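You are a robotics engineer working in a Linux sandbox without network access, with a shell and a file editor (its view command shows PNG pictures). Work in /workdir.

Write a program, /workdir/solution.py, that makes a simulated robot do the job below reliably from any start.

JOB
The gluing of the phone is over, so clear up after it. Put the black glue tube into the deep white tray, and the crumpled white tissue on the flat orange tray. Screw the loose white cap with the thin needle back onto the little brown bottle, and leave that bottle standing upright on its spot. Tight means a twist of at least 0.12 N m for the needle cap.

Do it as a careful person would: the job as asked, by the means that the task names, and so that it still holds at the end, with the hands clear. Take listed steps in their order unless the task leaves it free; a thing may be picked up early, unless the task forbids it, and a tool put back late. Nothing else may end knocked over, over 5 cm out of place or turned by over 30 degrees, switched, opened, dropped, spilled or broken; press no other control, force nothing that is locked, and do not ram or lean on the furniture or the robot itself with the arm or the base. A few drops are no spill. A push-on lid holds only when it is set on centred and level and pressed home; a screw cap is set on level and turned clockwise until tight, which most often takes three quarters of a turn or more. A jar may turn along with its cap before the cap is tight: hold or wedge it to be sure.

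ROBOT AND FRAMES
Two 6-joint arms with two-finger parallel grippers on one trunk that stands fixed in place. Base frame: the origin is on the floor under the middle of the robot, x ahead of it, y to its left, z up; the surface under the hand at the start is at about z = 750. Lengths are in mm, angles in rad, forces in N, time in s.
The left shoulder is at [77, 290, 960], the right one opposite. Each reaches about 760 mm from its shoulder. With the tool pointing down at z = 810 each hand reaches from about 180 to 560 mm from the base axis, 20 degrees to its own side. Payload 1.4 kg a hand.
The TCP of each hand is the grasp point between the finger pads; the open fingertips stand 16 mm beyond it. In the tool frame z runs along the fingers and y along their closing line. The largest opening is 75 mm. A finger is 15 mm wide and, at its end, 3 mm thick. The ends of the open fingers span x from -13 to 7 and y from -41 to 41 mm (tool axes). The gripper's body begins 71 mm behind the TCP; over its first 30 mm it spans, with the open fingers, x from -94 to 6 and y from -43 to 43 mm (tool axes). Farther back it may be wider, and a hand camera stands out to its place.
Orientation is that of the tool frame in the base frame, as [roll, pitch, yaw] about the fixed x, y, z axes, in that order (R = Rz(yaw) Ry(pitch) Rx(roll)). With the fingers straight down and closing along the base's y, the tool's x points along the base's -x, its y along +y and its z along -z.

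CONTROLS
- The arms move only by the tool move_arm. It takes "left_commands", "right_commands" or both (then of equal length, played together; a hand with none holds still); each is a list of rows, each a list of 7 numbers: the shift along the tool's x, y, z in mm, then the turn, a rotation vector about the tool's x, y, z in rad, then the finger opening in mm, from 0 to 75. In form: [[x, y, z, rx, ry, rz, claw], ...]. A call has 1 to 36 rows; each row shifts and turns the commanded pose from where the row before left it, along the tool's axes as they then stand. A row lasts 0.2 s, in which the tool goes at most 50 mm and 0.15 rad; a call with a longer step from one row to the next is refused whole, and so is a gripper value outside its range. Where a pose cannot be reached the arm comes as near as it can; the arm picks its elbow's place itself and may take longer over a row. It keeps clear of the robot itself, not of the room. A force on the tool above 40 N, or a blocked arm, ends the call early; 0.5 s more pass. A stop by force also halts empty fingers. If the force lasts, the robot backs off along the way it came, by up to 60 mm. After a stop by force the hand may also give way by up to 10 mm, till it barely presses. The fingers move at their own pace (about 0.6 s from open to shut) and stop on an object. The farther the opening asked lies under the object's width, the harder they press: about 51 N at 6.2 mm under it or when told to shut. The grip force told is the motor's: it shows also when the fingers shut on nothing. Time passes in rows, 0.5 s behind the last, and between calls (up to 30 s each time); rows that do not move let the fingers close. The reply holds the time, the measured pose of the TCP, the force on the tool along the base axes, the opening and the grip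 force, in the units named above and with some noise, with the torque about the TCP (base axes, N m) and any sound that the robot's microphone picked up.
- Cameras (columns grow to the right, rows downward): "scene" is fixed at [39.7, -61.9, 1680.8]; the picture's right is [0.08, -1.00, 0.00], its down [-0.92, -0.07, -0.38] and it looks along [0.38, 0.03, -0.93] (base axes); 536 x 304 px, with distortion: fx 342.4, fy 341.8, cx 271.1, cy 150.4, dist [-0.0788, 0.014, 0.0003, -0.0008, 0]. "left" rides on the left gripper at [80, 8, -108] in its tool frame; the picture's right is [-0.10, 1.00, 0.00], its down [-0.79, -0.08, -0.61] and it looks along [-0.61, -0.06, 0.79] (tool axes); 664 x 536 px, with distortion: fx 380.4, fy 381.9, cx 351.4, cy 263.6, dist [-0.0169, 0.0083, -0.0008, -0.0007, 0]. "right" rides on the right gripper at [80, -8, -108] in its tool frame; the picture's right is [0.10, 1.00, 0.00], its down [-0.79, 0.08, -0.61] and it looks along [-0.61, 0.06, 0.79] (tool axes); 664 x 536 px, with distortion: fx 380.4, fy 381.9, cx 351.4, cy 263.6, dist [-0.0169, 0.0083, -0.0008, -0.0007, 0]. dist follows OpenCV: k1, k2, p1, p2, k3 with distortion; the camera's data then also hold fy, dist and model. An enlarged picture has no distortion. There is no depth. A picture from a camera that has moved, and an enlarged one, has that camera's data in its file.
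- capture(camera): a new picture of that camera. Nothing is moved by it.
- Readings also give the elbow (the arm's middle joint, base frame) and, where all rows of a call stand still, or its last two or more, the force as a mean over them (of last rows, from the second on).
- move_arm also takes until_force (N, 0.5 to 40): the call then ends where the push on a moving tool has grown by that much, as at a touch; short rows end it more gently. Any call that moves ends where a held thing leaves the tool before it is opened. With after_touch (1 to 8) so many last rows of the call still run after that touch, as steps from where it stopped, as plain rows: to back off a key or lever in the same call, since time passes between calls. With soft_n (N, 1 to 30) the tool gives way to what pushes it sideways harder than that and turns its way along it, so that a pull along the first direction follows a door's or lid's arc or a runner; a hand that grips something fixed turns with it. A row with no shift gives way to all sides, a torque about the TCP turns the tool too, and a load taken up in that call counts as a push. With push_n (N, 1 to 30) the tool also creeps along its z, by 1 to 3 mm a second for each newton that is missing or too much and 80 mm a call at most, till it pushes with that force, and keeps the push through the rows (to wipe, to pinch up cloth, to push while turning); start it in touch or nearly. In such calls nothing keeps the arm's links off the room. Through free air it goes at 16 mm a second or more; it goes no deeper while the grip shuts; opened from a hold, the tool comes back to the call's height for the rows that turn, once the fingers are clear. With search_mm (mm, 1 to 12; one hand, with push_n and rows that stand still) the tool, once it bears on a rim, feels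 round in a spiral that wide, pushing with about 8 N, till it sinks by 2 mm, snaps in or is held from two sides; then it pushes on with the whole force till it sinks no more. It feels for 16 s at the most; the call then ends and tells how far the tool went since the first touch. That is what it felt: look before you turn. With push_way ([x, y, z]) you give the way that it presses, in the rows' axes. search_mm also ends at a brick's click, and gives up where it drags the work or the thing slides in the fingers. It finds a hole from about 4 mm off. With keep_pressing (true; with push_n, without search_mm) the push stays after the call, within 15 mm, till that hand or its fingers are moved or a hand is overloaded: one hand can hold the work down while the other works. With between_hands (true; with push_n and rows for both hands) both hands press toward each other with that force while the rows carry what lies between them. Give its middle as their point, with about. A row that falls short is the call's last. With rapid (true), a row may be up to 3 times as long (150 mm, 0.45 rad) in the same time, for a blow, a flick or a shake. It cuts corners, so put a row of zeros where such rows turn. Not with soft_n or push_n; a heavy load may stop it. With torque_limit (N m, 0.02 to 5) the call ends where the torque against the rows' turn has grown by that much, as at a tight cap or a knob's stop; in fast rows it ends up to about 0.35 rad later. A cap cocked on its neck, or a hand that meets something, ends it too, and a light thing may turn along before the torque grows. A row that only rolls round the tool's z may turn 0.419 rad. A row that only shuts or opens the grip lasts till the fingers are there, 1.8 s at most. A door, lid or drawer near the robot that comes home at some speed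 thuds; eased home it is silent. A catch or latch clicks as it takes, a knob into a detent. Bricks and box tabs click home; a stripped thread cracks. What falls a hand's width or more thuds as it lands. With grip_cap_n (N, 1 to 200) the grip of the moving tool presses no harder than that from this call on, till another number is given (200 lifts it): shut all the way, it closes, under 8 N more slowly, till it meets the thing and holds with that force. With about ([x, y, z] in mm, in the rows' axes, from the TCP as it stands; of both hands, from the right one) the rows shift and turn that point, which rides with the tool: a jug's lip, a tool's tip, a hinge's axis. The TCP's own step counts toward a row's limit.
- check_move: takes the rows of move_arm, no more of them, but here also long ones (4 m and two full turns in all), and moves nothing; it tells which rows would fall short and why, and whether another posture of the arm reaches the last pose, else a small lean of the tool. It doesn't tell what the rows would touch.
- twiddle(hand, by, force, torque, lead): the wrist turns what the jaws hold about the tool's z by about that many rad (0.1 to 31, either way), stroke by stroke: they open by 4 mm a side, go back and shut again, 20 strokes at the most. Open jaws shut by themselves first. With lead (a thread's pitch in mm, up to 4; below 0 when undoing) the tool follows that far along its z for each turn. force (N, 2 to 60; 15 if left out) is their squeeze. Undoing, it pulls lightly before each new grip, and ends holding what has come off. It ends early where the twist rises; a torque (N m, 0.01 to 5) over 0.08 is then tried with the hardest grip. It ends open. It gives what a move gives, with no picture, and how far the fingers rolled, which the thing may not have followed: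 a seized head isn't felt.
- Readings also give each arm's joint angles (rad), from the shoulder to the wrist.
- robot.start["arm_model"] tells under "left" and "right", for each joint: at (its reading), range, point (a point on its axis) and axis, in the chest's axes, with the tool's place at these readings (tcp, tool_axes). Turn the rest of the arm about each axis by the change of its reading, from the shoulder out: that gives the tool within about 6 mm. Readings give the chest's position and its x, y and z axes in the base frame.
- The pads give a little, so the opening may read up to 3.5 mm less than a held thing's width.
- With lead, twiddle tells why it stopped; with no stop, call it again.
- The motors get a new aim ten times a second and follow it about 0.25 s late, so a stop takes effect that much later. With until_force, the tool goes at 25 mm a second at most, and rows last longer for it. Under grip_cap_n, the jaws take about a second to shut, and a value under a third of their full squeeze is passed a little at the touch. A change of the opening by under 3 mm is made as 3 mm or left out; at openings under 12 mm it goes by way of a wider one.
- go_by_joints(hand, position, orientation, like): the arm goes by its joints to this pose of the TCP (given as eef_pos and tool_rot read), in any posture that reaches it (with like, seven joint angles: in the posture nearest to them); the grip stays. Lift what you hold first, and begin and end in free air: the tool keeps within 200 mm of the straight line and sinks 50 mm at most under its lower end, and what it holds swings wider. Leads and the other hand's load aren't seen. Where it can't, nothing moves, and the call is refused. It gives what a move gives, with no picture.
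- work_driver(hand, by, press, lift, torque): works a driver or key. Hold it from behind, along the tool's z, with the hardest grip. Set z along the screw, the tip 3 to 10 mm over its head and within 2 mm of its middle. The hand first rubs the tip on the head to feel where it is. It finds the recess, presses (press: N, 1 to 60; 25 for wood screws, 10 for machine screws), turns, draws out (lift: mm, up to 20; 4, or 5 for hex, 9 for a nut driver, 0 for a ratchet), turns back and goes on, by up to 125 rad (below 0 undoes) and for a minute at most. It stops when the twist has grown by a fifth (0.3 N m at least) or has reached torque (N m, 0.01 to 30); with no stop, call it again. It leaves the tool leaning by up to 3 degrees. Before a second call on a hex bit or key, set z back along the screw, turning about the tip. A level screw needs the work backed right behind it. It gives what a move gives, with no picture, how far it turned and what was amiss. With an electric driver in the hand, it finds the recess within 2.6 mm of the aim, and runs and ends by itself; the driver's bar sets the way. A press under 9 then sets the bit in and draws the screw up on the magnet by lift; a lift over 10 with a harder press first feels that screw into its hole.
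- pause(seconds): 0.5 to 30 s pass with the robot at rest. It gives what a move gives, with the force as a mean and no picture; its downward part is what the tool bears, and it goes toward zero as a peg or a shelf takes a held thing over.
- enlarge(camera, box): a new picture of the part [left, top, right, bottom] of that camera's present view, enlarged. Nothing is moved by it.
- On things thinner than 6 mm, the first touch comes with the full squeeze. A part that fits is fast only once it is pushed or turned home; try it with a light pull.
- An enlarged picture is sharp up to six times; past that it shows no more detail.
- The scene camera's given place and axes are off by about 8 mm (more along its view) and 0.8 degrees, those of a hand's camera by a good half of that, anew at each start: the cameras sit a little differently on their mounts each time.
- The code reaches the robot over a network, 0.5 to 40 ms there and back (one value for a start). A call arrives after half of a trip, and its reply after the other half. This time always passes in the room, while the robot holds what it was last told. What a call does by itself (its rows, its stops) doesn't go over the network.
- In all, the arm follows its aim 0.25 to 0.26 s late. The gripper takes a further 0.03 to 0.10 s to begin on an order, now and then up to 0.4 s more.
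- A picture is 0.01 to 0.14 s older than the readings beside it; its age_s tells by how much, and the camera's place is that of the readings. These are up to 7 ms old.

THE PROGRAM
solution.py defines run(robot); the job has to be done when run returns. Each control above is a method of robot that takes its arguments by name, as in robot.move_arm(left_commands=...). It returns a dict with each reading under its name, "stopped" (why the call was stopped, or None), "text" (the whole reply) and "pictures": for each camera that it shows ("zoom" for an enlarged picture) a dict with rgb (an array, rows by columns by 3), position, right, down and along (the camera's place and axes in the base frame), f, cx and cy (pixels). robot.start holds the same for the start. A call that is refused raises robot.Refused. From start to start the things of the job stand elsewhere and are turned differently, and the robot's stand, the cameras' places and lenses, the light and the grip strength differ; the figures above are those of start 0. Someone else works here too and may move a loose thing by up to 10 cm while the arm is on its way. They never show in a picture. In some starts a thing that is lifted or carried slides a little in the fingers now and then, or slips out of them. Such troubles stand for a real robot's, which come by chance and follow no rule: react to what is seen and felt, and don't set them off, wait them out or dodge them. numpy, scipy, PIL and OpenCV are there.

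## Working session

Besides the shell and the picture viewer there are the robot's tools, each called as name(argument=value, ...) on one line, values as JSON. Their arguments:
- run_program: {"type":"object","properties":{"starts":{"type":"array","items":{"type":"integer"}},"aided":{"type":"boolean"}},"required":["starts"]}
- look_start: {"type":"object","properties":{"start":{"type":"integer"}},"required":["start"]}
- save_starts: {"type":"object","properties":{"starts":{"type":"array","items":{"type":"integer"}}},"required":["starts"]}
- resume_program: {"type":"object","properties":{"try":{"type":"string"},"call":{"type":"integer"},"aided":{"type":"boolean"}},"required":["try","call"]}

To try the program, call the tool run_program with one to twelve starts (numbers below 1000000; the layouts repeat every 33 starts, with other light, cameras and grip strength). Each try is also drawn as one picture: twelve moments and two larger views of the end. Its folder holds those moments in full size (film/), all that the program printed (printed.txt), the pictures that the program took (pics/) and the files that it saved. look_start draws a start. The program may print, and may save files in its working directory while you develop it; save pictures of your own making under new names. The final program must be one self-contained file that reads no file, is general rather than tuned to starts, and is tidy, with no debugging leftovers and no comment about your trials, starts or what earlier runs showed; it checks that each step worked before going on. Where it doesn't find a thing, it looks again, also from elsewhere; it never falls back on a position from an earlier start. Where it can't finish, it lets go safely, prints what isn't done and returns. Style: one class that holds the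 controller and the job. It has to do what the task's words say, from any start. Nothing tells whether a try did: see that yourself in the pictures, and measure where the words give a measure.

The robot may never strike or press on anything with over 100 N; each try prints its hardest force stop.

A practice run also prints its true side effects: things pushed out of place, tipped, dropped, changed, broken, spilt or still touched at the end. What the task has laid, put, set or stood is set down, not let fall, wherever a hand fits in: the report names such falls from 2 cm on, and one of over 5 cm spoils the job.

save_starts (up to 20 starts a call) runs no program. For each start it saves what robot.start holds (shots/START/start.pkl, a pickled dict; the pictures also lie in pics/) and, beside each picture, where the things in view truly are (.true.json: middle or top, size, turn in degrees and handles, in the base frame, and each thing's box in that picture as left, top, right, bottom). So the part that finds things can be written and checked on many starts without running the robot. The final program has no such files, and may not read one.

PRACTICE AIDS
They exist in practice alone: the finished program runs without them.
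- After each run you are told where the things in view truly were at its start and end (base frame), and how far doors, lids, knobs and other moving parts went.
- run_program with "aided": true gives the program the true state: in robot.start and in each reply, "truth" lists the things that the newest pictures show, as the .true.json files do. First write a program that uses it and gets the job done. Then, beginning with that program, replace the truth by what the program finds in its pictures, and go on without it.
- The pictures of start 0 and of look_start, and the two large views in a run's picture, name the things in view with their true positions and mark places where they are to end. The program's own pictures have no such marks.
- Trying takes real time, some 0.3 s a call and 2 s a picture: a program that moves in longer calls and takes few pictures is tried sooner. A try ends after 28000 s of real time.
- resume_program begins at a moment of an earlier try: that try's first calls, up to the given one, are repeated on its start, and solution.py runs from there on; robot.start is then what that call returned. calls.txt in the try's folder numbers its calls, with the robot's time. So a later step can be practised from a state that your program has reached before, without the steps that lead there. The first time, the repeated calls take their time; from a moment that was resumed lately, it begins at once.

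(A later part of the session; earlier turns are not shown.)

```bash
cd /workdir; cat dev/p4_find.py dev/p7_job.py dev/main.py dev/dbg.py dev/mk.sh dev/off.py dev/sub.py
```

```text
    # ---------------------------------------------------------------- finding things from above

    def top_view(self, views, height, middle=(460, 0), half=(350, 480), step=2.0):
        """The pictures laid onto a level this high above the bench, as tones against the bench's own."""
        corner = np.array(middle[:2], float) - half
        xs, ys = (np.arange(0, 2 * half[k], step) + corner[k] for k in (0, 1))
        grid = np.stack([*np.meshgrid(xs, ys), np.full((len(ys), len(xs)), self.bench + height)], -1)
        layers = []
        for view in views:
            pixels = self.project(view, grid).astype(np.float32)
            load = self.solids(view.load.name, view.tool @ view.load.pose) if view.load else ()
            free = self.arms[view.hand].free & ~self.covered(view, load)
            seen = cv2.remap(free.astype(np.uint8), pixels, None, cv2.INTER_NEAREST) > 0
            seen &= np.linalg.norm(grid - view.pose[:3, 3], axis=2) < 620
            if seen.sum() > 200:
                layers.append(np.ma.array(self.sample(self.tones(view, 0.6), pixels), mask=np.dstack([~seen] * 3)))
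        if not layers:
            raise Setback("the place is in no picture")
        layers = np.ma.array(layers)
        for _ in range(3):
            few = layers[:, ::4, ::4]
            layers -= np.ma.median((few - np.ma.median(few, 0)).reshape(len(few), -1, 3), 1).filled(0)[:, None, None]
        tones = np.ma.median(layers, 0)
        seen, grey = ~np.ma.getmaskarray(tones)[..., 0], tones.filled(0).mean(2)
        counts, levels = np.histogram(grey[seen], np.arange(4.0, 5.8, 0.02))
        usual = levels[ndimage.gaussian_filter1d(counts * 1.0, 4).argmax()]
        tones = (tones - np.ma.median(tones[seen & (np.abs(grey - usual) < 0.1)], 0)).filled(0).astype(np.float32)
        return Bag(tones=tones, seen=seen, corner=corner, step=step)

    @staticmethod
    def features(top):
        """What each place of a top view looks like, from -1 (not at all) to 1, and 0 where it is not seen."""
        def blur(image, width):
            return cv2.GaussianBlur(image, (0, 0), width / top.step)

        def ramp(image, low, high):
            return blur((2 * np.clip((image - low) / (high - low), 0, 1) - 1) * inner, 1.5)

        inner = cv2.erode(top.seen.astype(np.float32), np.ones((int(12 / top.step) | 1,) * 2))
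        grey, (red, green, blue) = top.tones.mean(2), top.tones.transpose(2, 0, 1)
        bluish = blur(blue - red, 1.5)
        rough = blur(np.abs(blur(grey, 1.0) - blur(grey, 3.0)), 2.0)
        tinted = np.maximum(np.abs(bluish), np.abs(blur(red - green, 1.5)))
        return dict(dark=ramp(-cv2.morphologyEx(grey, cv2.MORPH_OPEN, np.ones((int(4 / top.step) | 1,) * 2)), 0.35, 0.8),
                     white=ramp(0.06 - np.abs(bluish - 0.085), 0.0, 0.04), orange=ramp(red - green, 0.25, 0.5),
                     brown=ramp(0.19 - np.abs(bluish + 0.25) - 2 * np.abs(blur(red - green, 1.5) + 0.4 * bluish), 0.0, 0.08),
                     plain=ramp(-tinted - 0.2 * np.maximum(-grey - 0.6, 0), -0.22, -0.12), rough=ramp(rough, 0.004, 0.016),
                     bare=ramp(-np.maximum(rough / 0.012, tinted / 0.08), -1.3, -0.7), seen=inner)

    def spot(self, name, views, last=None, count=1):
        """Where these pictures are most like this thing, as (score, pose), the best first: anywhere, or round its last pose."""
        kind, step = KINDS[name], 2.0 if last is None else 1.5
        middle, reach = AREA if last is None else (last[:2, 3], np.array([120, 120]))
        top = self.top_view(views, kind.level, middle, reach + kind.size[0] / 2 + 20, step)
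        features, found = self.features(top), []
        centre, span = np.round((middle - top.corner) / step), (reach / step).astype(int)
        before = 0.0 if last is None else self.bearing(last[:3, 0])

        def scores(angle, pixel, span):
            turn = np.array([[np.cos(angle), np.sin(angle)], [-np.sin(angle), np.cos(angle)]]) / step
            marks = [(feature, weight, pixel + points @ turn) for feature, weight, points in kind.marks]
            likeness = self.slide([(weight, features[feature], pixels) for feature, weight, pixels in marks], span)
            seen = self.slide([(abs(weight), features["seen"], pixels[::2]) for _, weight, pixels in marks], span)
            return likeness / (1.0 if last is None else 0.2 + 0.8 * seen)

        turns = self.wrap(np.arange(0, kind.symmetry, 0.17), kind.symmetry)
        total = np.array([scores(before + turn, centre, span) for turn in turns])
        if last is not None:
            away = np.linalg.norm(np.indices(total.shape[1:]) - span[0], axis=0) * step
            total -= 0.06 * np.minimum(away / 60, 1) + 0.06 * np.minimum(np.abs(turns), 1)[:, None, None]
        for _ in range(count):
            k, y, x = np.unravel_index(total.argmax(), total.shape)
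            total[:, max(y - 12, 0):y + 13, max(x - 12, 0):x + 13] = -9
            pixel, angle = centre + [x, y] - span, before + turns[k]
            fine = np.array([scores(angle + 0.03 * k, pixel, 4) for k in range(-4, 5)])
            k, y, x = np.array(ndimage.center_of_mass(np.maximum(fine - fine.max() + 0.015, 0))) - 4
            found.append((float(fine.max()), self.frame([*(top.corner + (pixel + [x, y]) * step), self.bench], UP * (angle + 0.03 * k))))
        return found

    def spot_cap(self, views, last=None):
        """The loose cap, told from other small things by its needle and strap in the two nearest pictures."""
        best = (0.0, None)
        for _, place in self.spot(NEEDLE_CAP, views, last, 8):
            shown = []
            for view in sorted(views, key=lambda view: np.linalg.norm(view.pose[:3, 3] - place[:3, 3])):
                x, y = self.project(view, place[:3, 3]).astype(int)
                if 20 < x < view.rgb.shape[1] - 20 and y > 20 and self.arms[view.hand].free[y - 15:y + 30, x - 15:x + 15].sum() == 1350:
                    shown.append(view)
            guesses = [self.resting_cap(place[:3, 3], heading) for heading in np.arange(24) * np.pi / 12]
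            fits = [self.find_cap(view, guesses, 8) for view in shown[:2]]
            if fits:
                pose = fits[0][0]
                best = max(best, (np.mean([fit[2] for fit in fits]), self.resting_cap(pose[:3, 3], self.bearing(pose[:3, 2]))),
                           key=lambda found: found[0])
        return best

    def find(self, name, views, last=None):
        score, pose = self.spot_cap(views, last) if name == NEEDLE_CAP else self.spot(name, views, last)[0]
        if last is not None and pose is not None: self.trace("see", name, score, pose, last)  # DBG
        return pose if score > KINDS[name].least else None

    def take_stock(self, views):
        """Finds the things of the job in the pictures of a survey, and marks all else on the bench as clutter."""
        found = {name: self.find(name, views) for name in NAMES}
        self.things, self.lost = {name: pose for name, pose in found.items() if pose is not None}, False
        top = self.top_view(views, 12, AREA[0], AREA[1] + 150)
        features = self.features(top)
        taken = ((features["bare"] <= 0) | (features["dark"] > 0)).astype(np.uint8)
        places = np.dstack([*np.indices(taken.shape)[::-1] * top.step, taken * 0]) + [*top.corner, 0]
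        for name, pose in self.things.items():
            taken[self.outside(name, pose, places) < 18] = 0
        taken = cv2.morphologyEx(cv2.morphologyEx(taken, cv2.MORPH_OPEN, np.ones((4, 4))), cv2.MORPH_CLOSE, np.ones((9, 9)))
        free = ndimage.label(cv2.dilate(cv2.morphologyEx(taken, cv2.MORPH_OPEN, np.ones((10, 10))), np.ones((5, 5))) == 0)[0]
        self.clutter = Bag(heights=(free != np.bincount(free[free > 0]).argmax()) * float(CLUTTER), corner=top.corner, step=top.step)

    def where(self, name):
        if name not in self.things:
            self.lost = True
            raise Setback(f"the {name} is not to be seen")
        return self.things[name]

    def see(self, hand, name):
        """Finds a thing anew round its last place. Returns the motion from there to where it is."""
        last = self.where(name)
        pose = self.find(name, [self.look(hand)], last)
        if pose is None:
            here = self.true_tool(hand)
            self.travel(hand, self.raised(hand, self.shifted(here, 50 * here[:3, 0] * [1, 1, 0]), 100))
            pose = self.find(name, [self.look(hand)], last)
        if pose is None:
            self.lost = True
            raise Setback(f"the {name} is no longer where it was")
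        self.things[name] = pose
        return pose @ np.linalg.inv(last)

    # ---------------------------------------------------------------- the job

    def recover(self):
        """After a setback: notes what has slipped out, clears the hands, and looks over the bench if a thing is lost."""
        for hand in HANDS:
            arm = self.arms[hand]
            if arm.load and self.holds(hand) and self.lost:
                self.lay(hand, arm.load.home)
            elif not arm.parked and not (arm.load and self.holds(hand)):
                if arm.load:
                    self.things[arm.load.name][:2, 3] = self.true_tool(hand)[:2, 3]
                arm.load = None
                self.relax(hand)
                self.grip(hand, max(arm.opening, 48))
                self.withdraw(hand, max(40, self.bench + 130 - self.true_tool(hand)[2, 3]))
        if self.lost:
            self.take_stock(self.survey())

    def persist(self, step, *arguments, tries=8):
        """Repeats a step until it tells that it is done."""
        troubled = False
        for _ in range(tries):
            try:
                if troubled:
                    self.recover()
                troubled = False
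                if step(*arguments):
                    return True
            except (Setback, self.robot.Refused) as trouble:
                print(f"Setback: {trouble}")
                troubled = True
        return False

    def prepare(self):
        views = [self.view_of(hand, self.robot.start["pictures"][hand]) for hand in HANDS] + self.survey()
        self.calibrate(views)
        self.take_stock(views)
        self.trace("stock", views)  # DBG

    def work(self):
        undone = []
        self.prepare()
        for words, step, arguments in (("the glue tube is not in the white tray", self.bring, (TUBE, WHITE_TRAY)),
                                       ("the tissue is not on the orange tray", self.bring, (TISSUE, ORANGE_TRAY)),
                                       ("the cap is not tight on the standing bottle", self.cap_bottle, ())):
            if not self.persist(step, *arguments):
                undone.append(words)
                break
        for hand in HANDS:
            self.park(hand)
        print("Not done: " + "; ".join(undone) if undone else "Done.")


def run(robot):
    ClearUp(robot).work()

import pickle, time
np.set_printoptions(precision=2, suppress=True, linewidth=160)
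def say(c, h, tag='', goal=None):
    T = c.true_tool(h); s = c.state
    extra = '' if goal is None else f"miss {T[:3,3]-goal[:3,3]} {np.degrees(c.turn_of(T@np.linalg.inv(goal)))}"
    print(f"{tag} t={s['t']} {h} {T[:3,3].round(1)} {extra} F {s[h+'_ft_force']} T {s[h+'_torque']} op {s[h+'_opening']} {s[h+'_gripper_force']}")
def truth(c, name):
    t = c.state['truth']; t = t['things'] if isinstance(t, dict) else t
    t = [x for x in t if x['name'] == name]
    return t[0] if t else None
def draw(c, view, items, name):
    im = view.rgb.copy()
    for shape, pose in items:
        for u in c.project(view, c.carry(pose, c.outline(view, shape, pose, 6.)[0])):
            cv2.circle(im, tuple(np.int32(u*16)), 14, (255, 0, 0), -1, cv2.LINE_AA, 4)
    cv2.imwrite(name, im[..., ::-1])
def save_views(c, views, name):
    out = []
    for v in views:
        d = dict(vars(v)); d['rgb'] = cv2.imencode('.png', v.rgb)[1]; out.append(d)
    pickle.dump((out, {h: dict(vars(a)) for h, a in c.arms.items()}, c.bench, c.things), open(name, 'wb'))
def cal(c, name):
    views = c.survey(); c.calibrate(views); save_views(c, views, name)
    for h in HANDS: print(np.degrees(c.arms[h].offsets), c.arms[h].mount[:3,3])
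    return views
def load_cal(c, path):
    for h, a in pickle.load(open(path, 'rb'))[1].items():
        for k in ('offsets', 'mount', 'free', 'given_mount'): setattr(c.arms[h], k, a[k])
        c.arms[h].opening = c.state[h+'_opening']
def lean(T):
    return 'lean %.1f toward %.0f' % (np.degrees(np.arccos(abs(T[2,2]))), np.degrees(np.arctan2(T[1,2], T[0,2])))
FLIP = np.diag([-1., 1, -1, 1])
def resumed(robot, start, path):
    now = dict(robot.start); robot.start = pickle.load(open(f'/workdir/shots/{start}/start.pkl', 'rb'))
    c = ClearUp(robot); c.state.update(now); load_cal(c, '/workdir/' + path)
    for h in HANDS:
        if c.state[h+'_gripper_force'] > 3: c.arms[h].opening = 0
    return c
def both(c,h,held,bot,name,span=80):
    T=c.true_tool(h); mid=(c.carry(T@held,[0,0,20])+c.carry(bot,[0,0,20]))/2
    v=c.zoom(h,mid,span)
    gs=[v.tool@held@c.frame(turn=[0,a,0]) for a in np.radians(np.arange(-8,9,4))]
    p,share,score=c.find_cap(v,gs,10,[4,2,6,.03,.1]); q=np.linalg.inv(v.tool)@p
    b,bs,bsc=c.find_bottle(v,bot[:3,3],8,c.covered(v,p))
    r=np.linalg.inv(b)@p
    print(name,'held',q[:3,3],q[:3,2],round(share,2),'bottle',b[:3,3],lean(b),round(bs,2),'rel',r[:3,3],lean(r))
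    draw(c,v,[(CAP,p),(BOTTLE,b)],name+'.png')
    return q,b
def tr(c,names=('needle',)):
    t=c.state['truth']; t = t['things'] if isinstance(t, dict) else t
    print('   ',[(x['name'],x['centre'],x.get('yaw'),x.get('tilt')) for x in t if any(n in x['name'] for n in names)])
def capped(c,h,bot,name):
    v=c.zoom(h,c.carry(bot,[0,0,40]),80)
    cap=bot@c.frame([0,0,44])
    b,bs,bsc=c.find_bottle(v,bot[:3,3],8,c.covered(v,cap))
    p,share,score=c.find_cap(v,[b@c.frame([0,0,44],[0,0,a]) for a in np.arange(24)*np.pi/12],3,[2,2,3,.03,.03])
    r=np.linalg.inv(b)@p; q=np.linalg.inv(v.tool)@p
    print(name,'cap in tool',q[:3,3],q[:3,2],round(share,2),'bottle',b[:3,3],lean(b),round(bs,2),'rel',r[:3,3],lean(r),'strap',np.degrees(np.arctan2(-p[1,0],-p[0,0])).round())
    draw(c,v,[(CAP,p),(BOTTLE,b)],name+'.png')
    return p,b
def unload(c,h):
    r=c.call('go_by_joints',hand=h,position=c.state[h+'_eef_pos'],orientation=c.state[h+'_tool_rot'],like=c.state[h+'_joint angles']); c.arms[h].lead=np.zeros(6); return r
def tt(c,names=('tissue','black glue','parts tray')):
    c.state.update(c.robot.capture(camera='scene'))
    t=c.state['truth']; t = t['things'] if isinstance(t, dict) else t
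    for x in t:
        if any(n in x['name'] for n in names) and 'cap of' not in x['name']: print('    ',*[v for k,v in x.items() if k not in('box','size')])

def trace(c,what,*a):
    t=c.state['t']
    def P(T): return '(%.0f,%.0f,%.0f|%.0f)'%(*T[:2,3],T[2,3]-c.bench,np.degrees(c.bearing(T[:3,0])))
    def H(T): return '(%.0f,%.0f,%.0f|h%.0f p%.0f r%.0f)'%(*T[:2,3],T[2,3]-c.bench,np.degrees(c.heading(T)),np.degrees(np.arctan2(-T[2,0],-T[2,2])),np.degrees(np.arcsin(T[2,1])))
    if what in('see','again'): print(t,what,a[0],'%.2f'%a[1],P(a[2]),'d',(a[2]-a[3])[:2,3].round(0))
    elif what=='pick': print(t,'pick',a[0],H(a[2]))
    elif what in('put','relay'): print(t,what,a[0] and '%.1f %s'%(a[0][0],H(a[0][1])))
    elif what in('grip','touch'): s=c.state; h=a[0]; print(t,what,H(c.true_tool(h)),s[h+'_opening'],s[h+'_gripper_force'],s[h+'_ft_force'])
    elif what=='stock':
        print(t,'bench %.1f'%c.bench,{n:P(p) for n,p in c.things.items()})
        if not OFF: save_views(c,a[0],'survey.pkl'); pickle.dump(dict(c.robot.start),open('start.pkl','wb'))
    elif what in('loose','held','bottle','capped','hanging'):
        global NP; NP+=1; draw(c,a[0],a[1],'f%03d_%s.png'%(NP,what)); save_views(c,[a[0]],'f%03d.pkl'%NP); print(t,NP,what,*[P(x) if getattr(x,'shape',0)==(4,4) else np.round(x,2) for x in a[2:]])
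    else: print(t,what,*[P(x) if getattr(x,'shape',0)==(4,4) else np.round(x,2) if isinstance(x,(float,np.ndarray)) else x for x in a])
ClearUp.trace=trace; OFF=False; NP=0
_look=ClearUp.look
def look(c,h):
    v=_look(c,h)
    if c.clutter is not None: LOOKS.append(v); save_views(c,[v],'look%02d.pkl'%len(LOOKS))
    return v
ClearUp.look=look; LOOKS=[]
#!/bin/bash
cd /workdir/dev; cat p?_*.py dbg.py "$@" > /workdir/solution.py
import glob, json, os, sys
src=''.join(open(f).read() for f in sorted(glob.glob('/workdir/dev/p?_*.py')))+open('/workdir/dev/dbg.py').read()
exec(compile(src,'main','exec'))
def offline(start, path=None):
    if not os.path.exists(f'/workdir/shots/{start}/start.pkl'): st=pickle.load(open(os.path.dirname(path)+'/start.pkl','rb'))
    else: st=pickle.load(open(f'/workdir/shots/{start}/start.pkl','rb'))
    c=ClearUp(Bag(start=st))
    if path: load_cal(c,path)
    return c
def load_views(path):
    vs=[Bag(**d) for d in pickle.load(open(path,'rb'))[0]]
    for v in vs: v.rgb=cv2.imdecode(v.rgb,1); v.load=getattr(v,'load',None)
    return vs
def load_pic(c,h,f):
    p=json.load(open(f[:-4]+'.json')); p['rgb']=cv2.imread(f)[...,::-1]
    T=c.camera_reading(p)@np.linalg.inv(c.arms[h].given_mount)
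    c.state[h+'_eef_pos']=T[:3,3]; c.state[h+'_tool_rot']=Rotation.from_matrix(T[:3,:3]).as_euler('xyz')
    return c.view_of(h,p)
TN=dict(zip(NAMES,('black glue tube','crumpled tissue','white tray','silicone parts tray','needle cap','needle bottle')))
LAY=pickle.load(open('/workdir/layouts.pkl','rb'))
def where(s,n):
    x=LAY[s%33][TN[n]]; return np.array((x.get('centre') or x['top'])[:2]),x.get('yaw',0)
OFF=True
def sub(path,*pairs):
    path='/workdir/dev/'+path; s=open(path).read()
    for a,b in pairs:
        assert s.count(a)>=1,(path,a)
        s=s.replace(a,b)
    open(path,'w').write(s)
def cut(path,start,end,new):
    path='/workdir/dev/'+path; s=open(path).read(); a=s.index(start); b=s.index(end,a) if end else len(s)
    open(path,'w').write(s[:a]+new+s[b:])
```

```bash
cd /workdir; cat dev/p5_plan.py
```

```text
    # ---------------------------------------------------------------- keeping clear

    def outside(self, name, pose, points):
        """How far these points lie outside a thing's footprint."""
        return (np.abs(self.carry(np.linalg.inv(pose), points)[..., :2]) - np.array(KINDS[name].size[:2]) / 2).max(-1)

    def solids(self, name, pose):
        """Points all over a thing at this pose, in convex groups."""
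        def rings(*profile):
            return np.concatenate([np.c_[loop(2 * radius, 2 * radius, 12), np.full(12, height)] for radius, height in profile])

        length, width, height = KINDS[name].size
        if name in GRIPS:
            parts = [np.array(list(product(np.linspace(-length / 2, length / 2, 7), (-width / 2, width / 2), (0, height))))]
        else:
            parts = [rings((9.9, -0.3), (9.9, 11), (1, 29)), np.concatenate([TETHER + [0, y, z] for y in (-2, 2) for z in (-1, 1)])]
        if name == BROWN_BOTTLE:
            parts.append(rings((16, -SEATED), (16, -10), (7, 0)))
        return [self.carry(pose, part) for part in parts]

    def hull(self, pose, opening, load=None):
        """Points all over the hand and its load."""
        points = [(x, side * (opening / 2 + y), 16 - 68 * t) for t in (0, 0.15, 0.3, 0.5, 0.75, 1) for side in (-1, 1)
                  for x in (7, -3 - 46 * t, -3 - 92 * t) for y in (0, 3 + 25 * t)]
        points += product((6, -44, -94), (-60, -20, 20, 60), (-65,))
        points += product((30, 72, 104), (-25, 0, 25), (-104, -138))
        points += product((-10,), (-30, 30), (-170, -240))
        return np.concatenate([self.carry(pose, points), *(self.solids(load.name, pose @ load.pose) if load else ())])

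    def risk(self, points, skip=()):
        """By how much, all told, these points come too near to what stands on the bench."""
        heights = np.zeros(len(points))
        if self.clutter:
            cells = (points[:, 1::-1] - self.clutter.corner[::-1]) / self.clutter.step
            heights = ndimage.map_coordinates(self.clutter.heights, cells.T, order=0, mode="nearest")
        for name, pose in self.things.items():
            if name not in skip:
                outside = self.outside(name, pose, points)
                near = (outside < MARGIN) & ((outside > -MARGIN - 7) | (name != WHITE_TRAY))
                heights = np.maximum(heights, near * (KINDS[name].size[2] + MARGIN))
        return np.maximum(heights + self.bench - points[:, 2], 0).sum()

    def raised(self, hand, pose, height):
        """The pose lifted, and drawn in toward the shoulder as far as the arm needs."""
        inward = (self.arms[hand].points[0] - pose[:3, 3]) * [1, 1, 0]
        for back in range(0, 200, 10):
            lifted = self.shifted(pose, inward / np.linalg.norm(inward) * back + UP * height)
            if self.reaches(hand, lifted):
                return lifted
        raise Setback(f"the {hand} arm does not reach above {pose[:3, 3].round()}")

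    def travel(self, hand, goal, pace=1.0):
        """Up, across and down to a pose, no higher than needed."""
        arm, here = self.arms[hand], self.true_tool(hand)
        for level in max(here[2, 3], goal[2, 3]) + np.arange(0, 180, 15):
            ends = [self.solve_or_fail(hand, self.raised(hand, pose, level - pose[2, 3])) if level > pose[2, 3] + 5 else angles
                    for pose, angles in ((here, self.joints(hand)), (goal, self.solve_or_fail(hand, goal)))]
            across = self.between(hand, *ends)
            if level > self.bench + 150 or not any(self.risk(self.hull(self.true_tool(hand, angles), arm.opening, arm.load),
                                                             [arm.load and arm.load.name]) for angles in across[:-1]):
                break
        path = self.between(hand, self.joints(hand), ends[0]) + across + self.between(hand, ends[1], self.solve_or_fail(hand, goal))
        self.follow(hand, path, pace=pace, rest=1)

    # ---------------------------------------------------------------- the tube and the tissue

    def stance(self, hand, name, places, pitch, skip):
        """The best reachable way to have the fingers round this thing at one of these (cost, pose), as (cost, tool, pose)."""
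        grip, options, shoulder = GRIPS[name], [], self.arms[hand].points[0]
        for (cost, place), flip, roll in product(places, (0, np.pi), np.radians([0, 8, -8, 15, -15]) if name == TUBE else [0]):
            heading = self.bearing(place[:3, 0]) + flip
            if abs(self.wrap(heading - self.bearing(place[:3, 3] - shoulder))) < 2.1:
                pose = self.tool([0, 0, 0], heading, pitch, roll)
                lowest = self.hull(pose, grip.wide)[:12, 2].min()
                pose[:3, 3] = place[:3, 3] - self.carry(pose, [2, 0, 8]) * [1, 1, 0] + UP * (2 - lowest)
                points = np.concatenate([self.hull(pose, grip.wide), *self.solids(name, self.shifted(place, UP))])
                options.append((cost + 4 * abs(pitch) + 12 * abs(roll) + self.risk(points, skip) / 20, pose, place))
        for option in sorted(options, key=lambda option: option[0])[:150]:
            if self.reaches(hand, option[1], self.shifted(option[1], 25 * UP)):
                return option
        return None

    def turned(self, name, pose):
        """The ways in which this thing may be taken to lie, as (cost, pose). The tissue is nearly round."""
        turns = np.radians(np.arange(-75, 91, 15)) if name == TISSUE else [0]
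        return [(3 * np.sin(turn) ** 2, pose @ self.frame(turn=UP * turn)) for turn in turns]

    def berths(self, name, tray):
        """Where this thing may be laid in its tray, as (cost, pose)."""
        if name == TISSUE:
            return self.turned(name, self.where(tray))
        places = [(abs(x) / 15 + abs(y) / 10 + abs(turn) / 10, self.where(tray) @ self.frame([x, y, 3], UP * np.radians(turn)))
                  for x, y, turn in product((0, 14, -14), (0, 10, -10, 20, -20), (0, 8, -8, 16, -16, 24, -24))]
        return [(cost, pose) for cost, pose in places if self.outside(tray, self.things[tray], self.solids(name, pose)[0]).max() < -12]

    def route(self, name, tray, pose, hands=HANDS):
        """The best way for one hand to take this thing from this pose to its tray, as (cost, hand, pitch, tool)."""
        ways = []
        for hand, pitch in product(hands, PITCHES):
            if not ways or 8 * abs(pitch) < min(way[0] for way in ways):
                take = self.stance(hand, name, self.turned(name, pose), pitch, [name])
                lay = take and self.stance(hand, name, self.berths(name, tray), pitch, [name, tray if name == TISSUE else None])
                if lay:
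                    ways.append((take[0] + lay[0], hand, pitch, take[1]))
        return min(ways, key=lambda way: way[0], default=None)

    def first_leg(self, name):
        """The best way to take up a thing that no one hand can bring to its tray."""
        takes = [(self.stance(hand, name, self.turned(name, self.where(name)), pitch, [name]), hand, pitch)
                 for hand, pitch in product(HANDS, PITCHES)]
        ways = [(take[0], hand, pitch, take[1]) for take, hand, pitch in takes if take]
        if not ways:
            raise Setback(f"the {name} is out of reach")
        return min(ways, key=lambda way: way[0])

    def relay(self, hand, name, tray, pitch):
        """A bare place where this hand can lay the thing down for the other one to take it to its tray."""
        other = HANDS[hand == "left"]
        places, here = [], self.true_tool(hand)[:3, 3]
        for x, y in product(range(260, 620, 30), range(-240, 241, 30)):
            place = np.array([x, y, self.bench])
            pose = self.frame(place, UP * self.bearing(place - self.arms[other].points[0]))
            room = self.risk(self.carry(pose, list(product(range(-90, 91, 15), (-45, -22, 0, 22, 45), (1,)))), [name])
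            if not room:
                places.append((np.linalg.norm(place - here) / 100, pose))
        ways = []
        for cost, pose in sorted(places, key=lambda place: place[0]):
            lay = self.stance(hand, name, [(cost, pose)], pitch, [name])
            onward = lay and self.route(name, tray, pose, [other])
            if onward:
                ways.append((lay[0] + onward[0], *lay[1:]))
            if len(ways) == 4:
                break
        return min(ways, key=lambda way: way[0], default=None)

    def close_in(self, hand, name, pose, looks):
        """Brings the hand toward a pose at this thing, which it looks at from each (height, way back). Returns how that lay off."""
        total = np.eye(4)
        for height, back in looks:
            aim = total @ pose
            self.travel(hand, self.raised(hand, self.shifted(aim, back * np.cross(UP, aim[:3, 1])), height))
            total = self.see(hand, name) @ total
            if np.linalg.norm((total @ pose - aim)[:3, 3]) > 20:
                raise Setback(f"the {name} has been moved")
        return total

    def holds(self, hand):
        return self.state[hand + "_gripper_force"] > 1.2 and self.state[hand + "_opening"] > 8

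    def pick(self, name, tray):
        grip = GRIPS[name]
        _, hand, pitch, pose = self.route(name, tray, self.where(name)) or self.first_leg(name)
        self.trace("pick", hand, pitch, pose)  # DBG
        self.make_way(hand)
        self.arms[hand].opening = grip.wide
        pose = self.close_in(hand, name, pose, ((115, 0), (40, 0))) @ pose
        self.line(hand, self.shifted(pose, 28 * UP), pace=0.5)
        self.settle(hand, self.shifted(pose, 28 * UP), 1.5, 2)
        self.line(hand, self.shifted(pose, 7 * UP), pace=0.25, rest=1)
        self.touch(hand)
        pose[2, 3] = self.true_tool(hand)[2, 3] + 2
        self.line(hand, pose, pace=0.2, rest=1)
        self.grip(hand, grip.shut, grip_cap_n=grip.squeeze)
        self.trace("grip", hand)  # DBG
        if not self.holds(hand):
            raise Setback(f"the fingers missed the {name}")
        lying = self.frame(self.things[name][:3, 3] * [1, 1, 0] + UP * (self.hull(pose, grip.wide)[:12, 2].min() - 2), UP * self.heading(pose))
        self.arms[hand].load = Bag(name=name, pose=np.linalg.inv(pose) @ lying, pitch=pitch, home=pose)
        self.line(hand, self.raised(hand, pose, 25), pace=0.3, rest=1)
        return hand

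    def lay(self, hand, pose):
        """Sets the tube or the tissue down from above this pose and lets go."""
        arm = self.arms[hand]
        name, grip = arm.load.name, GRIPS[arm.load.name]
        self.travel(hand, self.raised(hand, pose, 42))
        self.line(hand, self.shifted(pose, 22 * UP), pace=0.4)
        self.line(hand, self.shifted(pose, 10 * UP), pace=0.25, rest=1)
        self.touch(hand)
        self.trace("touch", hand)  # DBG
        if grip.above:
            self.line(hand, self.shifted(self.true_tool(hand), grip.above * UP), pace=0.2, rest=1)
        lying = self.true_tool(hand) @ arm.load.pose
        self.things[name], arm.load = self.frame([*lying[:2, 3], self.bench], UP * self.bearing(lying[:3, 0])), None
        for opening in np.linspace(self.state[hand + "_opening"], grip.loose, 4)[1:]:
            self.grip(hand, opening)
        self.withdraw(hand)

    def withdraw(self, hand, height=100):
        here = self.true_tool(hand)
        self.line(hand, self.raised(hand, here, 30), pace=0.3)
        self.line(hand, self.raised(hand, here, height), pace=0.7, rest=1)

    def put(self, hand, name, tray):
        load = self.arms[hand].load
        if not self.holds(hand):
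            raise Setback(f"the {name} has slipped out")
        way = self.stance(hand, name, self.berths(name, tray), load.pitch, [name, tray if name == TISSUE else None])
        self.trace("put", way)  # DBG
        if way:
            camera = (way[1] @ self.arms[hand].mount)[2, 3] - self.bench
            height = max(45, 165 - camera)
            pose = self.close_in(hand, tray, way[1], ((height, KINDS[tray].size[0] / 3), (height, 0))) @ way[1]
        else:
            way = self.relay(hand, name, tray, load.pitch)
            self.trace("relay", way)  # DBG
            pose = way[1] if way else load.home
        self.lay(hand, pose)

    def lies_in(self, name, tray):
        """Whether the thing, by its last sighting, lies wholly inside the white tray or mainly on the orange one."""
        points = self.solids(name, self.where(name))[0] if name == TUBE else self.where(name)[:3, 3]
        return self.outside(tray, self.where(tray), points).max() < (-2 if name == TUBE else -20)

    def bring(self, name, tray):
        """One try at bringing a thing to its tray. Tells whether it is there."""
        if not self.holder() and self.lies_in(name, tray):
            return True
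        hand = self.holder() or self.pick(name, tray)
        self.put(hand, name, tray)
        self.see(hand, name)
        if self.outside(tray, self.things[tray], self.things[name][:3, 3]) < 30:
            self.see(hand, tray)
        return self.lies_in(name, tray)

    def holder(self):
        return next((hand for hand in HANDS if self.arms[hand].load), None)
```

```bash
cd /workdir; cat dev/p6_cap.py
```

```text
    # ---------------------------------------------------------------- the cap

    def arc(self, hand, held, point):
        """The longest run of reachable tool poses that turn the held cap clockwise, upright at this point."""
        poses = [self.frame(point, -UP * turn) @ np.linalg.inv(held) for turn in np.arange(36) * np.pi / 18]
        runs = [[]]
        for pose, reached in zip(poses * 2, [self.reaches(hand, pose) for pose in poses] * 2):
            if reached:
                runs[-1].append(pose)
            else:
                runs.append([])
        return max(runs, key=len)

    def pinch(self, cap, heading, pitch, depth):
        """The tool pose that has the cap's skirt between the fingertips, which reach this far below the middle of its foot."""
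        pose = self.tool([0, 0, 0], heading, pitch)
        lowest = self.hull(pose, CAP_WIDE)[:12, 2].min()
        pose[:3, 3] = self.carry(cap, [0, 0, 5]) - self.carry(pose, [1.5, 0, 11])
        pose[2, 3] = cap[2, 3] - depth - lowest
        return pose

    def see_loose_cap(self, hand):
        last = self.where(NEEDLE_CAP)
        view, heading = self.zoom(hand, self.carry(last, [-6, 0, 8]), 80), self.bearing(last[:3, 2])
        guesses = [self.shifted(self.resting_cap(last[:3, 3], heading + turn), UP * (last[2, 3] - self.resting_cap((0, 0), 0)[2, 3]))
                   for turn in np.radians([0, 10, -10])]
        pose, share, score = self.find_cap(view, guesses, 15, hidden=self.covered(view))
        self.trace("loose", view, [(CAP, pose)], pose, share, score)  # DBG
        if share < 0.55 or score < KINDS[NEEDLE_CAP].least:
            self.see(hand, NEEDLE_CAP)
            raise Setback("the cap has been moved")
        self.things[NEEDLE_CAP] = self.frame(pose[:3, 3], self.resting_cap((0, 0), self.bearing(pose[:3, 2]))[:3, :3])

    def take_cap(self):
        cap, neck, options = self.where(NEEDLE_CAP), self.where(BROWN_BOTTLE)[:3, 3] + 49 * UP, []
        for hand, flip, pitch in product(HANDS, (0, np.pi), np.radians(np.arange(-13, 40, 5))):
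            pose = self.pinch(cap, self.bearing(cap[:3, 2]) + flip, pitch, -0.5)
            tilt = np.arccos(-pose[:3, 2] @ cap[:3, 2])
            if tilt < 0.8 and self.reaches(hand, pose, self.shifted(pose, 25 * UP)):
                cost = 6 * tilt + self.risk(self.hull(pose, CAP_WIDE), [NEEDLE_CAP]) / 20
                options.append((cost, hand, flip, pitch, np.linalg.inv(pose) @ cap))
        ways = []
        for hand in HANDS:
            upright = len(self.arc(hand, np.linalg.inv(self.pinch(np.eye(4), 0, 0, 0)), neck))
            for cost, _, flip, pitch, held in sorted((o for o in options if o[1] == hand), key=lambda option: option[0])[:4]:
                run = len(self.arc(hand, held, neck))
                if min(run, upright) > 3:
                    ways.append((cost - run / 12 - upright / 4, hand, flip, pitch))
        if not ways:
            raise Setback("no hand reaches both the cap and the bottle")
        _, hand, flip, pitch = min(ways, key=lambda way: way[0])

        def aim():
            return self.pinch(self.things[NEEDLE_CAP], self.bearing(self.things[NEEDLE_CAP][:3, 2]) + flip, pitch, -0.5)

        self.trace("pick", hand, pitch, aim())  # DBG
        self.make_way(hand)
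        self.arms[hand].opening = CAP_WIDE
        self.travel(hand, self.raised(hand, aim(), 90))
        for height in (45, 22, 10):
            self.see_loose_cap(hand)
            self.line(hand, self.raised(hand, aim(), height), pace=0.4, rest=1)
        self.see_loose_cap(hand)
        self.settle(hand, self.shifted(aim(), 10 * UP), 1.0, 3)
        self.line(hand, aim(), pace=0.15, rest=1)
        self.settle(hand, aim(), 1.0, 3)
        self.shut_on_cap(hand)
        self.arms[hand].load = Bag(name=NEEDLE_CAP, pose=np.linalg.inv(aim()) @ self.things[NEEDLE_CAP], home=aim())
        self.line(hand, self.raised(hand, aim(), 25), pace=0.3, rest=1)
        return hand

    def shut_on_cap(self, hand):
        self.grip(hand, 25)
        self.grip(hand, 0, grip_cap_n=200)
        self.trace("grip", hand)  # DBG
        if not 14 < self.state[hand + "_opening"] < 21:
            raise Setback("the fingers missed the cap")

    def see_held_cap(self, hand, view, tilts):
        """Where the cap sits in the fingers, in which it may have slid or tipped."""
        load = self.arms[hand].load
        guesses = [view.tool @ self.frame([0, 0, 11], [0, tilt, 0]) @ self.frame([0, 0, -11]) @ load.pose for tilt in np.radians(tilts)]
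        pose, share, score = self.find_cap(view, guesses, 8, (3, 1.5, 5, 0.03, 0.1), self.covered(view))
        self.trace("held", view, [(CAP, pose)], (np.linalg.inv(view.tool) @ pose)[:3, 2:].T.ravel(), share, score)  # DBG
        if share < 0.45 or not self.holds(hand):
            raise Setback("the cap is not seen in the fingers")
        load.pose = np.linalg.inv(view.tool) @ pose
        return pose

    def see_bottle(self, hand, view, cap, reach):
        """The standing bottle in this enlarged picture, beside or under a cap at this pose."""
        last = self.where(BROWN_BOTTLE)
        pose, share, score = self.find_bottle(view, last[:3, 3], reach, self.covered(view, self.solids(NEEDLE_CAP, cap)))
        self.trace("bottle", view, [(BOTTLE, pose)], pose[:3, 3], share, score)  # DBG
        if share < 0.6 or score < 0.9:
            self.line(hand, self.raised(hand, self.true_tool(hand), max(self.bench + 130 - view.tool[2, 3], 0)), pace=0.5, rest=1)
            self.see(hand, BROWN_BOTTLE)
            raise Setback("the bottle has been moved")
        self.things[BROWN_BOTTLE] = self.frame(pose[:3, 3])
        return pose

    def set_cap_on(self, hand):
        load = self.arms[hand].load
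        self.see_held_cap(hand, self.zoom(hand, self.carry(self.true_tool(hand), [0, 0, 6]), 70), range(-20, 21, 4))
        neck = self.where(BROWN_BOTTLE)[:3, 3] + 49 * UP
        run = self.arc(hand, load.pose, neck)
        if len(run) < 3:
            self.lost = True
            raise Setback(f"the {hand} hand does not reach the bottle")
        turn = self.bearing((run[1] @ load.pose)[:3, 0])
        self.strap = turn + np.pi

        def aim(gap):
            return self.frame(neck + gap * UP, UP * turn) @ np.linalg.inv(load.pose)

        self.travel(hand, self.raised(hand, aim(0), 38), pace=0.7)
        for gap in (18, 8, 3, 3, 3, 3):
            cap = self.true_tool(hand) @ load.pose
            view = self.zoom(hand, (self.carry(cap, 15 * UP) + neck - 25 * UP) / 2, 80 + (cap[2, 3] - neck[2]) / 2)
            cap = self.see_held_cap(hand, view, (0, 4, -4, 8, -8))
            neck = self.carry(self.see_bottle(hand, view, cap, 12), 49 * UP)
            if np.linalg.norm((cap[:3, 3] - neck)[:2]) < 0.9 and cap[2, 3] - neck[2] < 5 and cap[2, 2] > 0.999:
                break
            self.line(hand, aim(gap), pace=0.3, rest=1)
            self.settle(hand, aim(gap))
        self.follow(hand, [], rest=8, push_n=6, push_way=(-self.true_tool(hand)[2, :3]).tolist())
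        cap = self.true_tool(hand) @ load.pose
        view = self.zoom(hand, neck - 12 * UP, 80)
        cap = self.see_held_cap(hand, view, (0, 4, -4))
        seat = (np.linalg.inv(self.see_bottle(hand, view, cap, 6)) @ cap)[:3, 3]
        self.trace("set on", seat)  # DBG
        if seat[2] > 47.2 or np.linalg.norm(seat[:2]) > 2.5:
            self.line(hand, self.shifted(self.true_tool(hand), 20 * UP), pace=0.3, rest=1)
            raise Setback("the cap did not go over the neck")
        self.arms[hand].load = None
        del self.things[NEEDLE_CAP]
        self.stroke(hand, cap)

    def turning(self, hand, cap, most):
        """Tool poses that turn the cap clockwise about its upright axis, as far as the arm reaches."""
        here, poses = self.true_tool(hand), []
        for turn in np.arange(0.1, most, 0.1):
            poses.append(self.frame(cap[:3, 3], -UP * turn) @ self.frame(-cap[:3, 3]) @ here)
            if not self.reaches(hand, poses[-1]):
                return poses[:-1]
        return poses

    def stroke(self, hand, cap):
        """Turns the gripped cap on the standing bottle, which a light push keeps from turning along."""
        before = self.heading(self.true_tool(hand))
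        try:
            self.follow(hand, self.postures(hand, self.turning(hand, cap, 4.2)), rest=1, push_n=7,
                        push_way=(-self.true_tool(hand)[2, :3]).tolist())
        finally:
            self.strap += self.heading(self.true_tool(hand)) - before
        self.trace("stroke", np.degrees(self.wrap(self.heading(self.true_tool(hand)) - before + 2.5) - 2.5))  # DBG
        self.relax(hand)

    def see_capped(self, hand, reach=8):
        """The cap on the standing bottle, and how high its foot is above the bottle's."""
        last = self.where(BROWN_BOTTLE)
        view = self.zoom(hand, self.carry(last, 38 * UP), 85)
        bottle = self.see_bottle(hand, view, last @ self.frame(44 * UP, UP * (self.strap + np.pi)), reach)
        guesses = [bottle @ self.frame(44 * UP, UP * (self.strap + np.pi + turn)) for turn in (0, 0.2, -0.2)]
        cap, share, score = self.find_cap(view, guesses, 2, (1, 1, 3, 0.03, 0.03), self.covered(view))
        seat = (np.linalg.inv(bottle) @ cap)[:3, 3]
        self.trace("capped", view, [(CAP, cap), (BOTTLE, bottle)], seat, share, score)  # DBG
        if share < 0.5 or np.linalg.norm(seat[:2]) > 2.5:
            self.lost = True
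            raise Setback("the cap is not seen on the bottle")
        return self.frame(cap[:3, 3], UP * (self.strap + np.pi)), seat[2]

    def grip_capped(self):
        """Grips the cap on the bottle from above, with the strap between the fingers and ahead of them if that can be."""
        cap, options = self.frame(self.where(BROWN_BOTTLE)[:3, 3] + 44 * UP), []
        for hand in HANDS:
            run = self.arc(hand, np.linalg.inv(self.pinch(np.eye(4), 0, 0, 0)), cap[:3, 3])
            for k, pose in enumerate(run[1:], 1):
                off = abs(self.wrap(self.heading(pose) - self.strap))
                if min(off, np.pi - off) < 0.5:
                    cost = k - len(run) + 12 * (off > 1) + 4 * min(off, np.pi - off) + 8 * self.arms[hand].parked
                    options.append((cost, hand, self.heading(pose), off < 1))
        if not options:
            raise Setback("no hand can grip the cap on the bottle")
        _, hand, heading, ahead = min(options)
        self.make_way(hand)
        self.arms[hand].opening = 36
        self.travel(hand, self.raised(hand, self.pinch(cap, heading, 0, 0), 44))
        for height in (14, 5):
            cap = self.see_capped(hand, 12)[0]
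            self.line(hand, self.shifted(self.pinch(cap, heading, 0, 0), height * UP), pace=0.3, rest=1)
            self.settle(hand, self.shifted(self.pinch(cap, heading, 0, 0), height * UP), 1.0, 3)
        cap = self.see_capped(hand)[0]
        self.line(hand, self.pinch(cap, heading, 0, 0), pace=0.15, rest=1)
        self.settle(hand, self.pinch(cap, heading, 0, 0))
        self.shut_on_cap(hand)
        return hand, ahead

    def screw_down(self):
        """Turns the cap until it is all but down, then lifts the bottle by it."""
        for _ in range(6):
            hand, ahead = self.grip_capped()
            cap, height = self.see_capped(hand)
            if height > SEATED + 0.5 or not ahead:
                self.stroke(hand, cap)
                cap, height = self.see_capped(hand)
            if ahead and height < SEATED + 1.2:
                here = self.true_tool(hand)
                self.arms[hand].load = Bag(name=BROWN_BOTTLE, pose=np.linalg.inv(here) @ cap, home=here)
                self.line(hand, self.raised(hand, here, 15), pace=0.2, rest=1)
                self.see_hanging(hand)
                return hand
            self.release_cap(hand)
        raise Setback("the cap does not go down")

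    def release_cap(self, hand):
        self.relax(hand)
        self.grip(hand, 36)
        self.withdraw(hand, 46)

    def see_hanging(self, hand):
        """The bottle that hangs from the gripped cap."""
        load = self.arms[hand].load
        view = self.zoom(hand, self.carry(self.true_tool(hand) @ load.pose, -6 * UP), 85)
        cap = self.see_held_cap(hand, view, (0, 4, -4, 8, -8))
        bottle, share = self.fit(view, BOTTLE, cap @ self.frame(-SEATED * UP), (1.5, 1.5, 1.5, 0.02, 0.02),
                                 self.covered(view, self.solids(NEEDLE_CAP, cap)))
        self.trace("hanging", view, [(CAP, cap), (BOTTLE, bottle)], (np.linalg.inv(bottle) @ cap)[:3, 3], share)  # DBG
        if share < 0.5:
            load.name, self.things[NEEDLE_CAP] = NEEDLE_CAP, self.resting_cap(cap[:3, 3], 0)
            raise Setback("the cap has come off the bottle")
        return bottle

    def clasp(self, hand, bottle):
        """The level tool pose that has the foot of the hanging bottle between the fingers."""
        heading = self.bearing(bottle[:3, 3] - self.arms[hand].points[0])
        return self.tool(self.carry(bottle, 15 * UP), heading, np.pi / 2) @ self.frame([0, 0, -2])

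    def meeting(self, hand):
        """Where this hand can turn the bottle's cap, with the strap away from the other hand, which holds the bottle."""
        helper, load, here = HANDS[hand == "left"], self.arms[hand].load, self.things[BROWN_BOTTLE][:3, 3]
        middle = np.array([330, 200 * self.arms[hand].side, self.bench])
        for share, height, turn in product(np.linspace(0, 1, 5), (115, 140, 165), (0, 0.4, 0.8)):
            bottle = self.frame(here + share * (middle - here) + height * UP)
            clasp = self.clasp(helper, bottle)
            cap = bottle @ self.frame(SEATED * UP, UP * (self.heading(clasp) - 1.9 - turn))
            poses = [cap @ self.frame(turn=-UP * angle) @ np.linalg.inv(load.pose) for angle in (-0.1, 0, 0.4, 0.8)]
            approach = [clasp @ self.frame([0, 0, z]) for z in (5, -55)]
            if self.reaches(hand, *poses) and self.reaches(helper, *approach) and not any(
                    self.risk(self.hull(pose, 60), [BROWN_BOTTLE]) for pose in approach):
                return poses[1]
        raise Setback("the hands cannot meet at the bottle")

    def tighten(self, hand):
        """The other hand holds the hanging bottle while its cap is turned until the twist has risen."""
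        helper, start = HANDS[hand == "left"], self.meeting(hand)
        self.travel(hand, start, pace=0.7)
        clasp = self.clasp(helper, self.see_hanging(hand))
        ready = clasp @ self.frame([0, 0, -55])
        entry = self.tool(ready[:3, 3] + 70 * UP - 70 * clasp[:3, 2], self.heading(clasp), 0.8)
        self.arms[helper].opening = 60
        self.swing(helper, entry)
        self.swing(helper, ready)
        try:
            for _ in range(5):
                clasp = self.clasp(helper, self.see_hanging(hand))
                self.line(helper, clasp, pace=0.3, rest=1)
                self.settle(helper, clasp, 1.5, 3)
                self.grip(helper, 38)
                self.grip(helper, 0, grip_cap_n=42)
                self.trace("grip", helper)  # DBG
                if not 25 < self.state[helper + "_opening"] < 34:
                    raise Setback("the fingers missed the bottle")
                turns = self.turning(hand, self.true_tool(hand) @ self.arms[hand].load.pose, 1.3)
                stopped = self.play(hand, self.postures(hand, turns), pace=0.25, torque_limit=TWIST)
                self.trace("twist", stopped, np.degrees(self.wrap(self.heading(self.true_tool(hand)) - self.heading(start))), self.state[hand + "_torque"], self.state[helper + "_torque"])  # DBG
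                self.tight = "torque" in (stopped or "")
                self.relax(hand)
                self.grip(helper, 60)
                self.line(helper, ready, pace=0.4, rest=1)
                if self.tight:
                    return
                self.line(hand, start, pace=0.7, rest=1)
            raise Setback("the cap does not get tight")
        finally:
            self.grip(helper, 60)
            self.line(helper, ready, pace=0.4)
            self.swing(helper, entry)
            self.park(helper)

    def stand_bottle(self, hand):
        """Sets the bottle back on its spot."""
        load, place = self.arms[hand].load, self.things[BROWN_BOTTLE][:3, 3]
        self.see_hanging(hand)
        now = self.heading(self.true_tool(hand))
        run = self.arc(hand, load.pose, place + SEATED * UP)
        if not run:
            raise Setback("the bottle's spot is out of reach")
        pose = min(run, key=lambda pose: abs(self.wrap(self.heading(pose) - now)) +
                   self.risk(self.solids(NEEDLE_CAP, pose @ load.pose)[1], [BROWN_BOTTLE]) / 20)
        self.travel(hand, self.raised(hand, pose, 25), pace=0.7)
        self.line(hand, self.shifted(pose, 7 * UP), pace=0.2, rest=1)
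        self.touch(hand)
        self.trace("touch", hand)  # DBG
        self.strap = self.bearing(-(self.true_tool(hand) @ load.pose)[:3, 0])
        self.arms[hand].load = None
        self.release_cap(hand)

    def cap_bottle(self):
        """One try at capping the bottle, from wherever the last one ended. Tells whether it is done."""
        hand = self.holder() or (NEEDLE_CAP in self.things and self.take_cap())
        if hand and self.arms[hand].load.name == NEEDLE_CAP:
            self.tight = False
            self.set_cap_on(hand)
            self.release_cap(hand)
        hand = self.holder() or self.screw_down()
        if not self.tight:
            self.tighten(hand)
        self.stand_bottle(hand)
        return self.see_capped(hand)[1] < SEATED + 1.2
```

```bash
cd /workdir; ls runs/024_start0 runs/024_start0/pics | head -80; cat runs/024_start0/printed.txt | head -60; cat dev/sheet.py
```

```text
runs/024_start0:
calls.txt
film
film.png
look01.pkl
look02.pkl
look03.pkl
look04.pkl
look05.pkl
look06.pkl
look07.pkl
look08.pkl
look09.pkl
look10.pkl
look11.pkl
look12.pkl
look13.pkl
look14.pkl
look15.pkl
look16.pkl
look17.pkl
pics
printed.txt
solution.py
start.pkl
survey.pkl

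runs/024_start0/pics:
000_left.json
000_left.png
000_right.json
000_right.png
000_scene.json
000_scene.png
003_left.json
003_left.png
006_left.json
006_left.png
008_left.json
008_left.png
011_left.json
011_left.png
013_left.json
013_left.png
016_left.json
016_left.png
018_left.json
018_left.png
021_left.json
021_left.png
023_left.json
023_left.png
027_right.json
027_right.png
029_right.json
029_right.png
032_right.json
032_right.png
034_right.json
034_right.png
037_right.json
037_right.png
039_right.json
039_right.png
041_right.json
041_right.png
044_right.json
044_right.png
046_right.json
046_right.png
050_left.json
050_left.png
053_left.json
053_left.png
064_left.json
064_left.png
066_left.json
066_left.png
070_left.json
070_left.png
57.1 bench 744.8 {'glue tube': '(309,117,0|147)', 'tissue': '(252,241,0|32)', 'white tray': '(510,33,0|90)', 'orange tray': '(229,-105,0|31)', 'bottle': '(340,-252,0|0)', 'needle cap': '(346,-47,3|57)'}
57.1 pick left (311,116,18|h-33 p0 r0)
76.4 see glue tube 0.88 (310,119,0|151) d [1. 2.]
78.3 see glue tube 0.87 (310,118,0|148) d [ 0. -1.]
86.3 grip (309,119,19|h-32 p-1 r-0) 31.0 24.7 [1.3, -0.3, 0.4]
87.7 put 0.9 (510,35,21|h82 p0 r0)
93.4 see white tray 0.44 (515,33,0|89) d [ 5. -1.]
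95.3 see white tray 0.50 (554,83,0|27) d [40. 51.]
Setback: the white tray has been moved
95.3 put 10.6 (540,75,21|h-137 p0 r0)
104.9 see white tray 0.52 (548,72,0|91) d [ -7. -11.]
Setback: the white tray has been moved
104.9 put 4.0 (546,70,29|h-89 p-0 r15)
108.4 see white tray 0.47 (556,78,0|168) d [9. 6.]
112.8 see white tray 0.46 (661,201,0|169) d [105. 123.]
Setback: the white tray has been moved
112.8 put None
112.8 relay None
151.2 touch (310,118,19|h-32 p-0 r0) 31.0 25.0 [-0.8, -0.2, 1.3]
156.8 see glue tube 0.88 (310,117,0|149) d [ 2. -2.]
156.8 pick left (308,118,19|h-31 p30 r-0)
165.1 see glue tube 0.77 (308,120,0|147) d [-3.  3.]
167.2 see glue tube 0.63 (308,119,0|147) d [ 0. -1.]
176.0 grip (306,121,22|h-33 p30 r-0) 30.4 24.4 [1.0, 0.8, -1.0]
177.1 put 256.8 (659,199,30|h-3 p31 r13)
181.3 see white tray 0.49 (659,200,0|-159) d [-2. -0.]
184.2 see white tray 0.55 (664,220,0|179) d [ 5. 20.]
Setback: the white tray has been moved
184.2 put 256.4 (661,219,30|h-2 p31 r13)
187.0 see white tray 0.44 (663,233,0|-179) d [-1. 13.]
189.7 see white tray 0.40 (663,241,0|-167) d [1. 8.]
Setback: the left arm does not reach [661. 239. 796.]
192.0 put 257.5 (661,243,30|h5 p31 r-13)
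194.9 see white tray 0.48 (657,218,0|-135) d [ -6. -23.]
Setback: the white tray has been moved
194.9 put 255.3 (654,218,30|h37 p31 r-13)
197.5 see white tray 0.55 (672,217,0|-178) d [15. -1.]
200.6 see white tray 0.44 (765,136,0|97) d [ 92. -81.]
Setback: the white tray has been moved
Not done: the glue tube is not in the white tray
import sys,glob
from PIL import Image
# sheet.py out cols scale files...
out,cols,sc=sys.argv[1],int(sys.argv[2]),float(sys.argv[3]); fs=sys.argv[4:]
w,h=int(664*sc),int(536*sc)
W=Image.new('RGB',(w*cols,h*((len(fs)+cols-1)//cols)))
for i,f in enumerate(fs):
    im=Image.open(f); k=min(w/im.width,h/im.height); W.paste(im.resize((int(im.width*k),int(im.height*k)),Image.LANCZOS),((i%cols)*w,(i//cols)*h))
W.save(out)
```

```bash
cd /workdir; python dev/sheet.py s.png 3 0.8 runs/024_start0/pics/0{53,64,66,70}_left.png runs/024_start0/pics/013_left.png runs/024_start0/pics/000_scene.png; ls runs/024_start0/pics | tail -30
```

```text
064_left.json
064_left.png
066_left.json
066_left.png
070_left.json
070_left.png
072_left.json
072_left.png
075_left.json
075_left.png
088_left.json
088_left.png
091_left.json
091_left.png
093_left.json
093_left.png
104_left.json
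104_left.png
107_left.json
107_left.png
109_left.json
109_left.png
111_left.json
111_left.png
115_left.json
115_left.png
117_left.json
117_left.png
119_left.json
119_left.png
```

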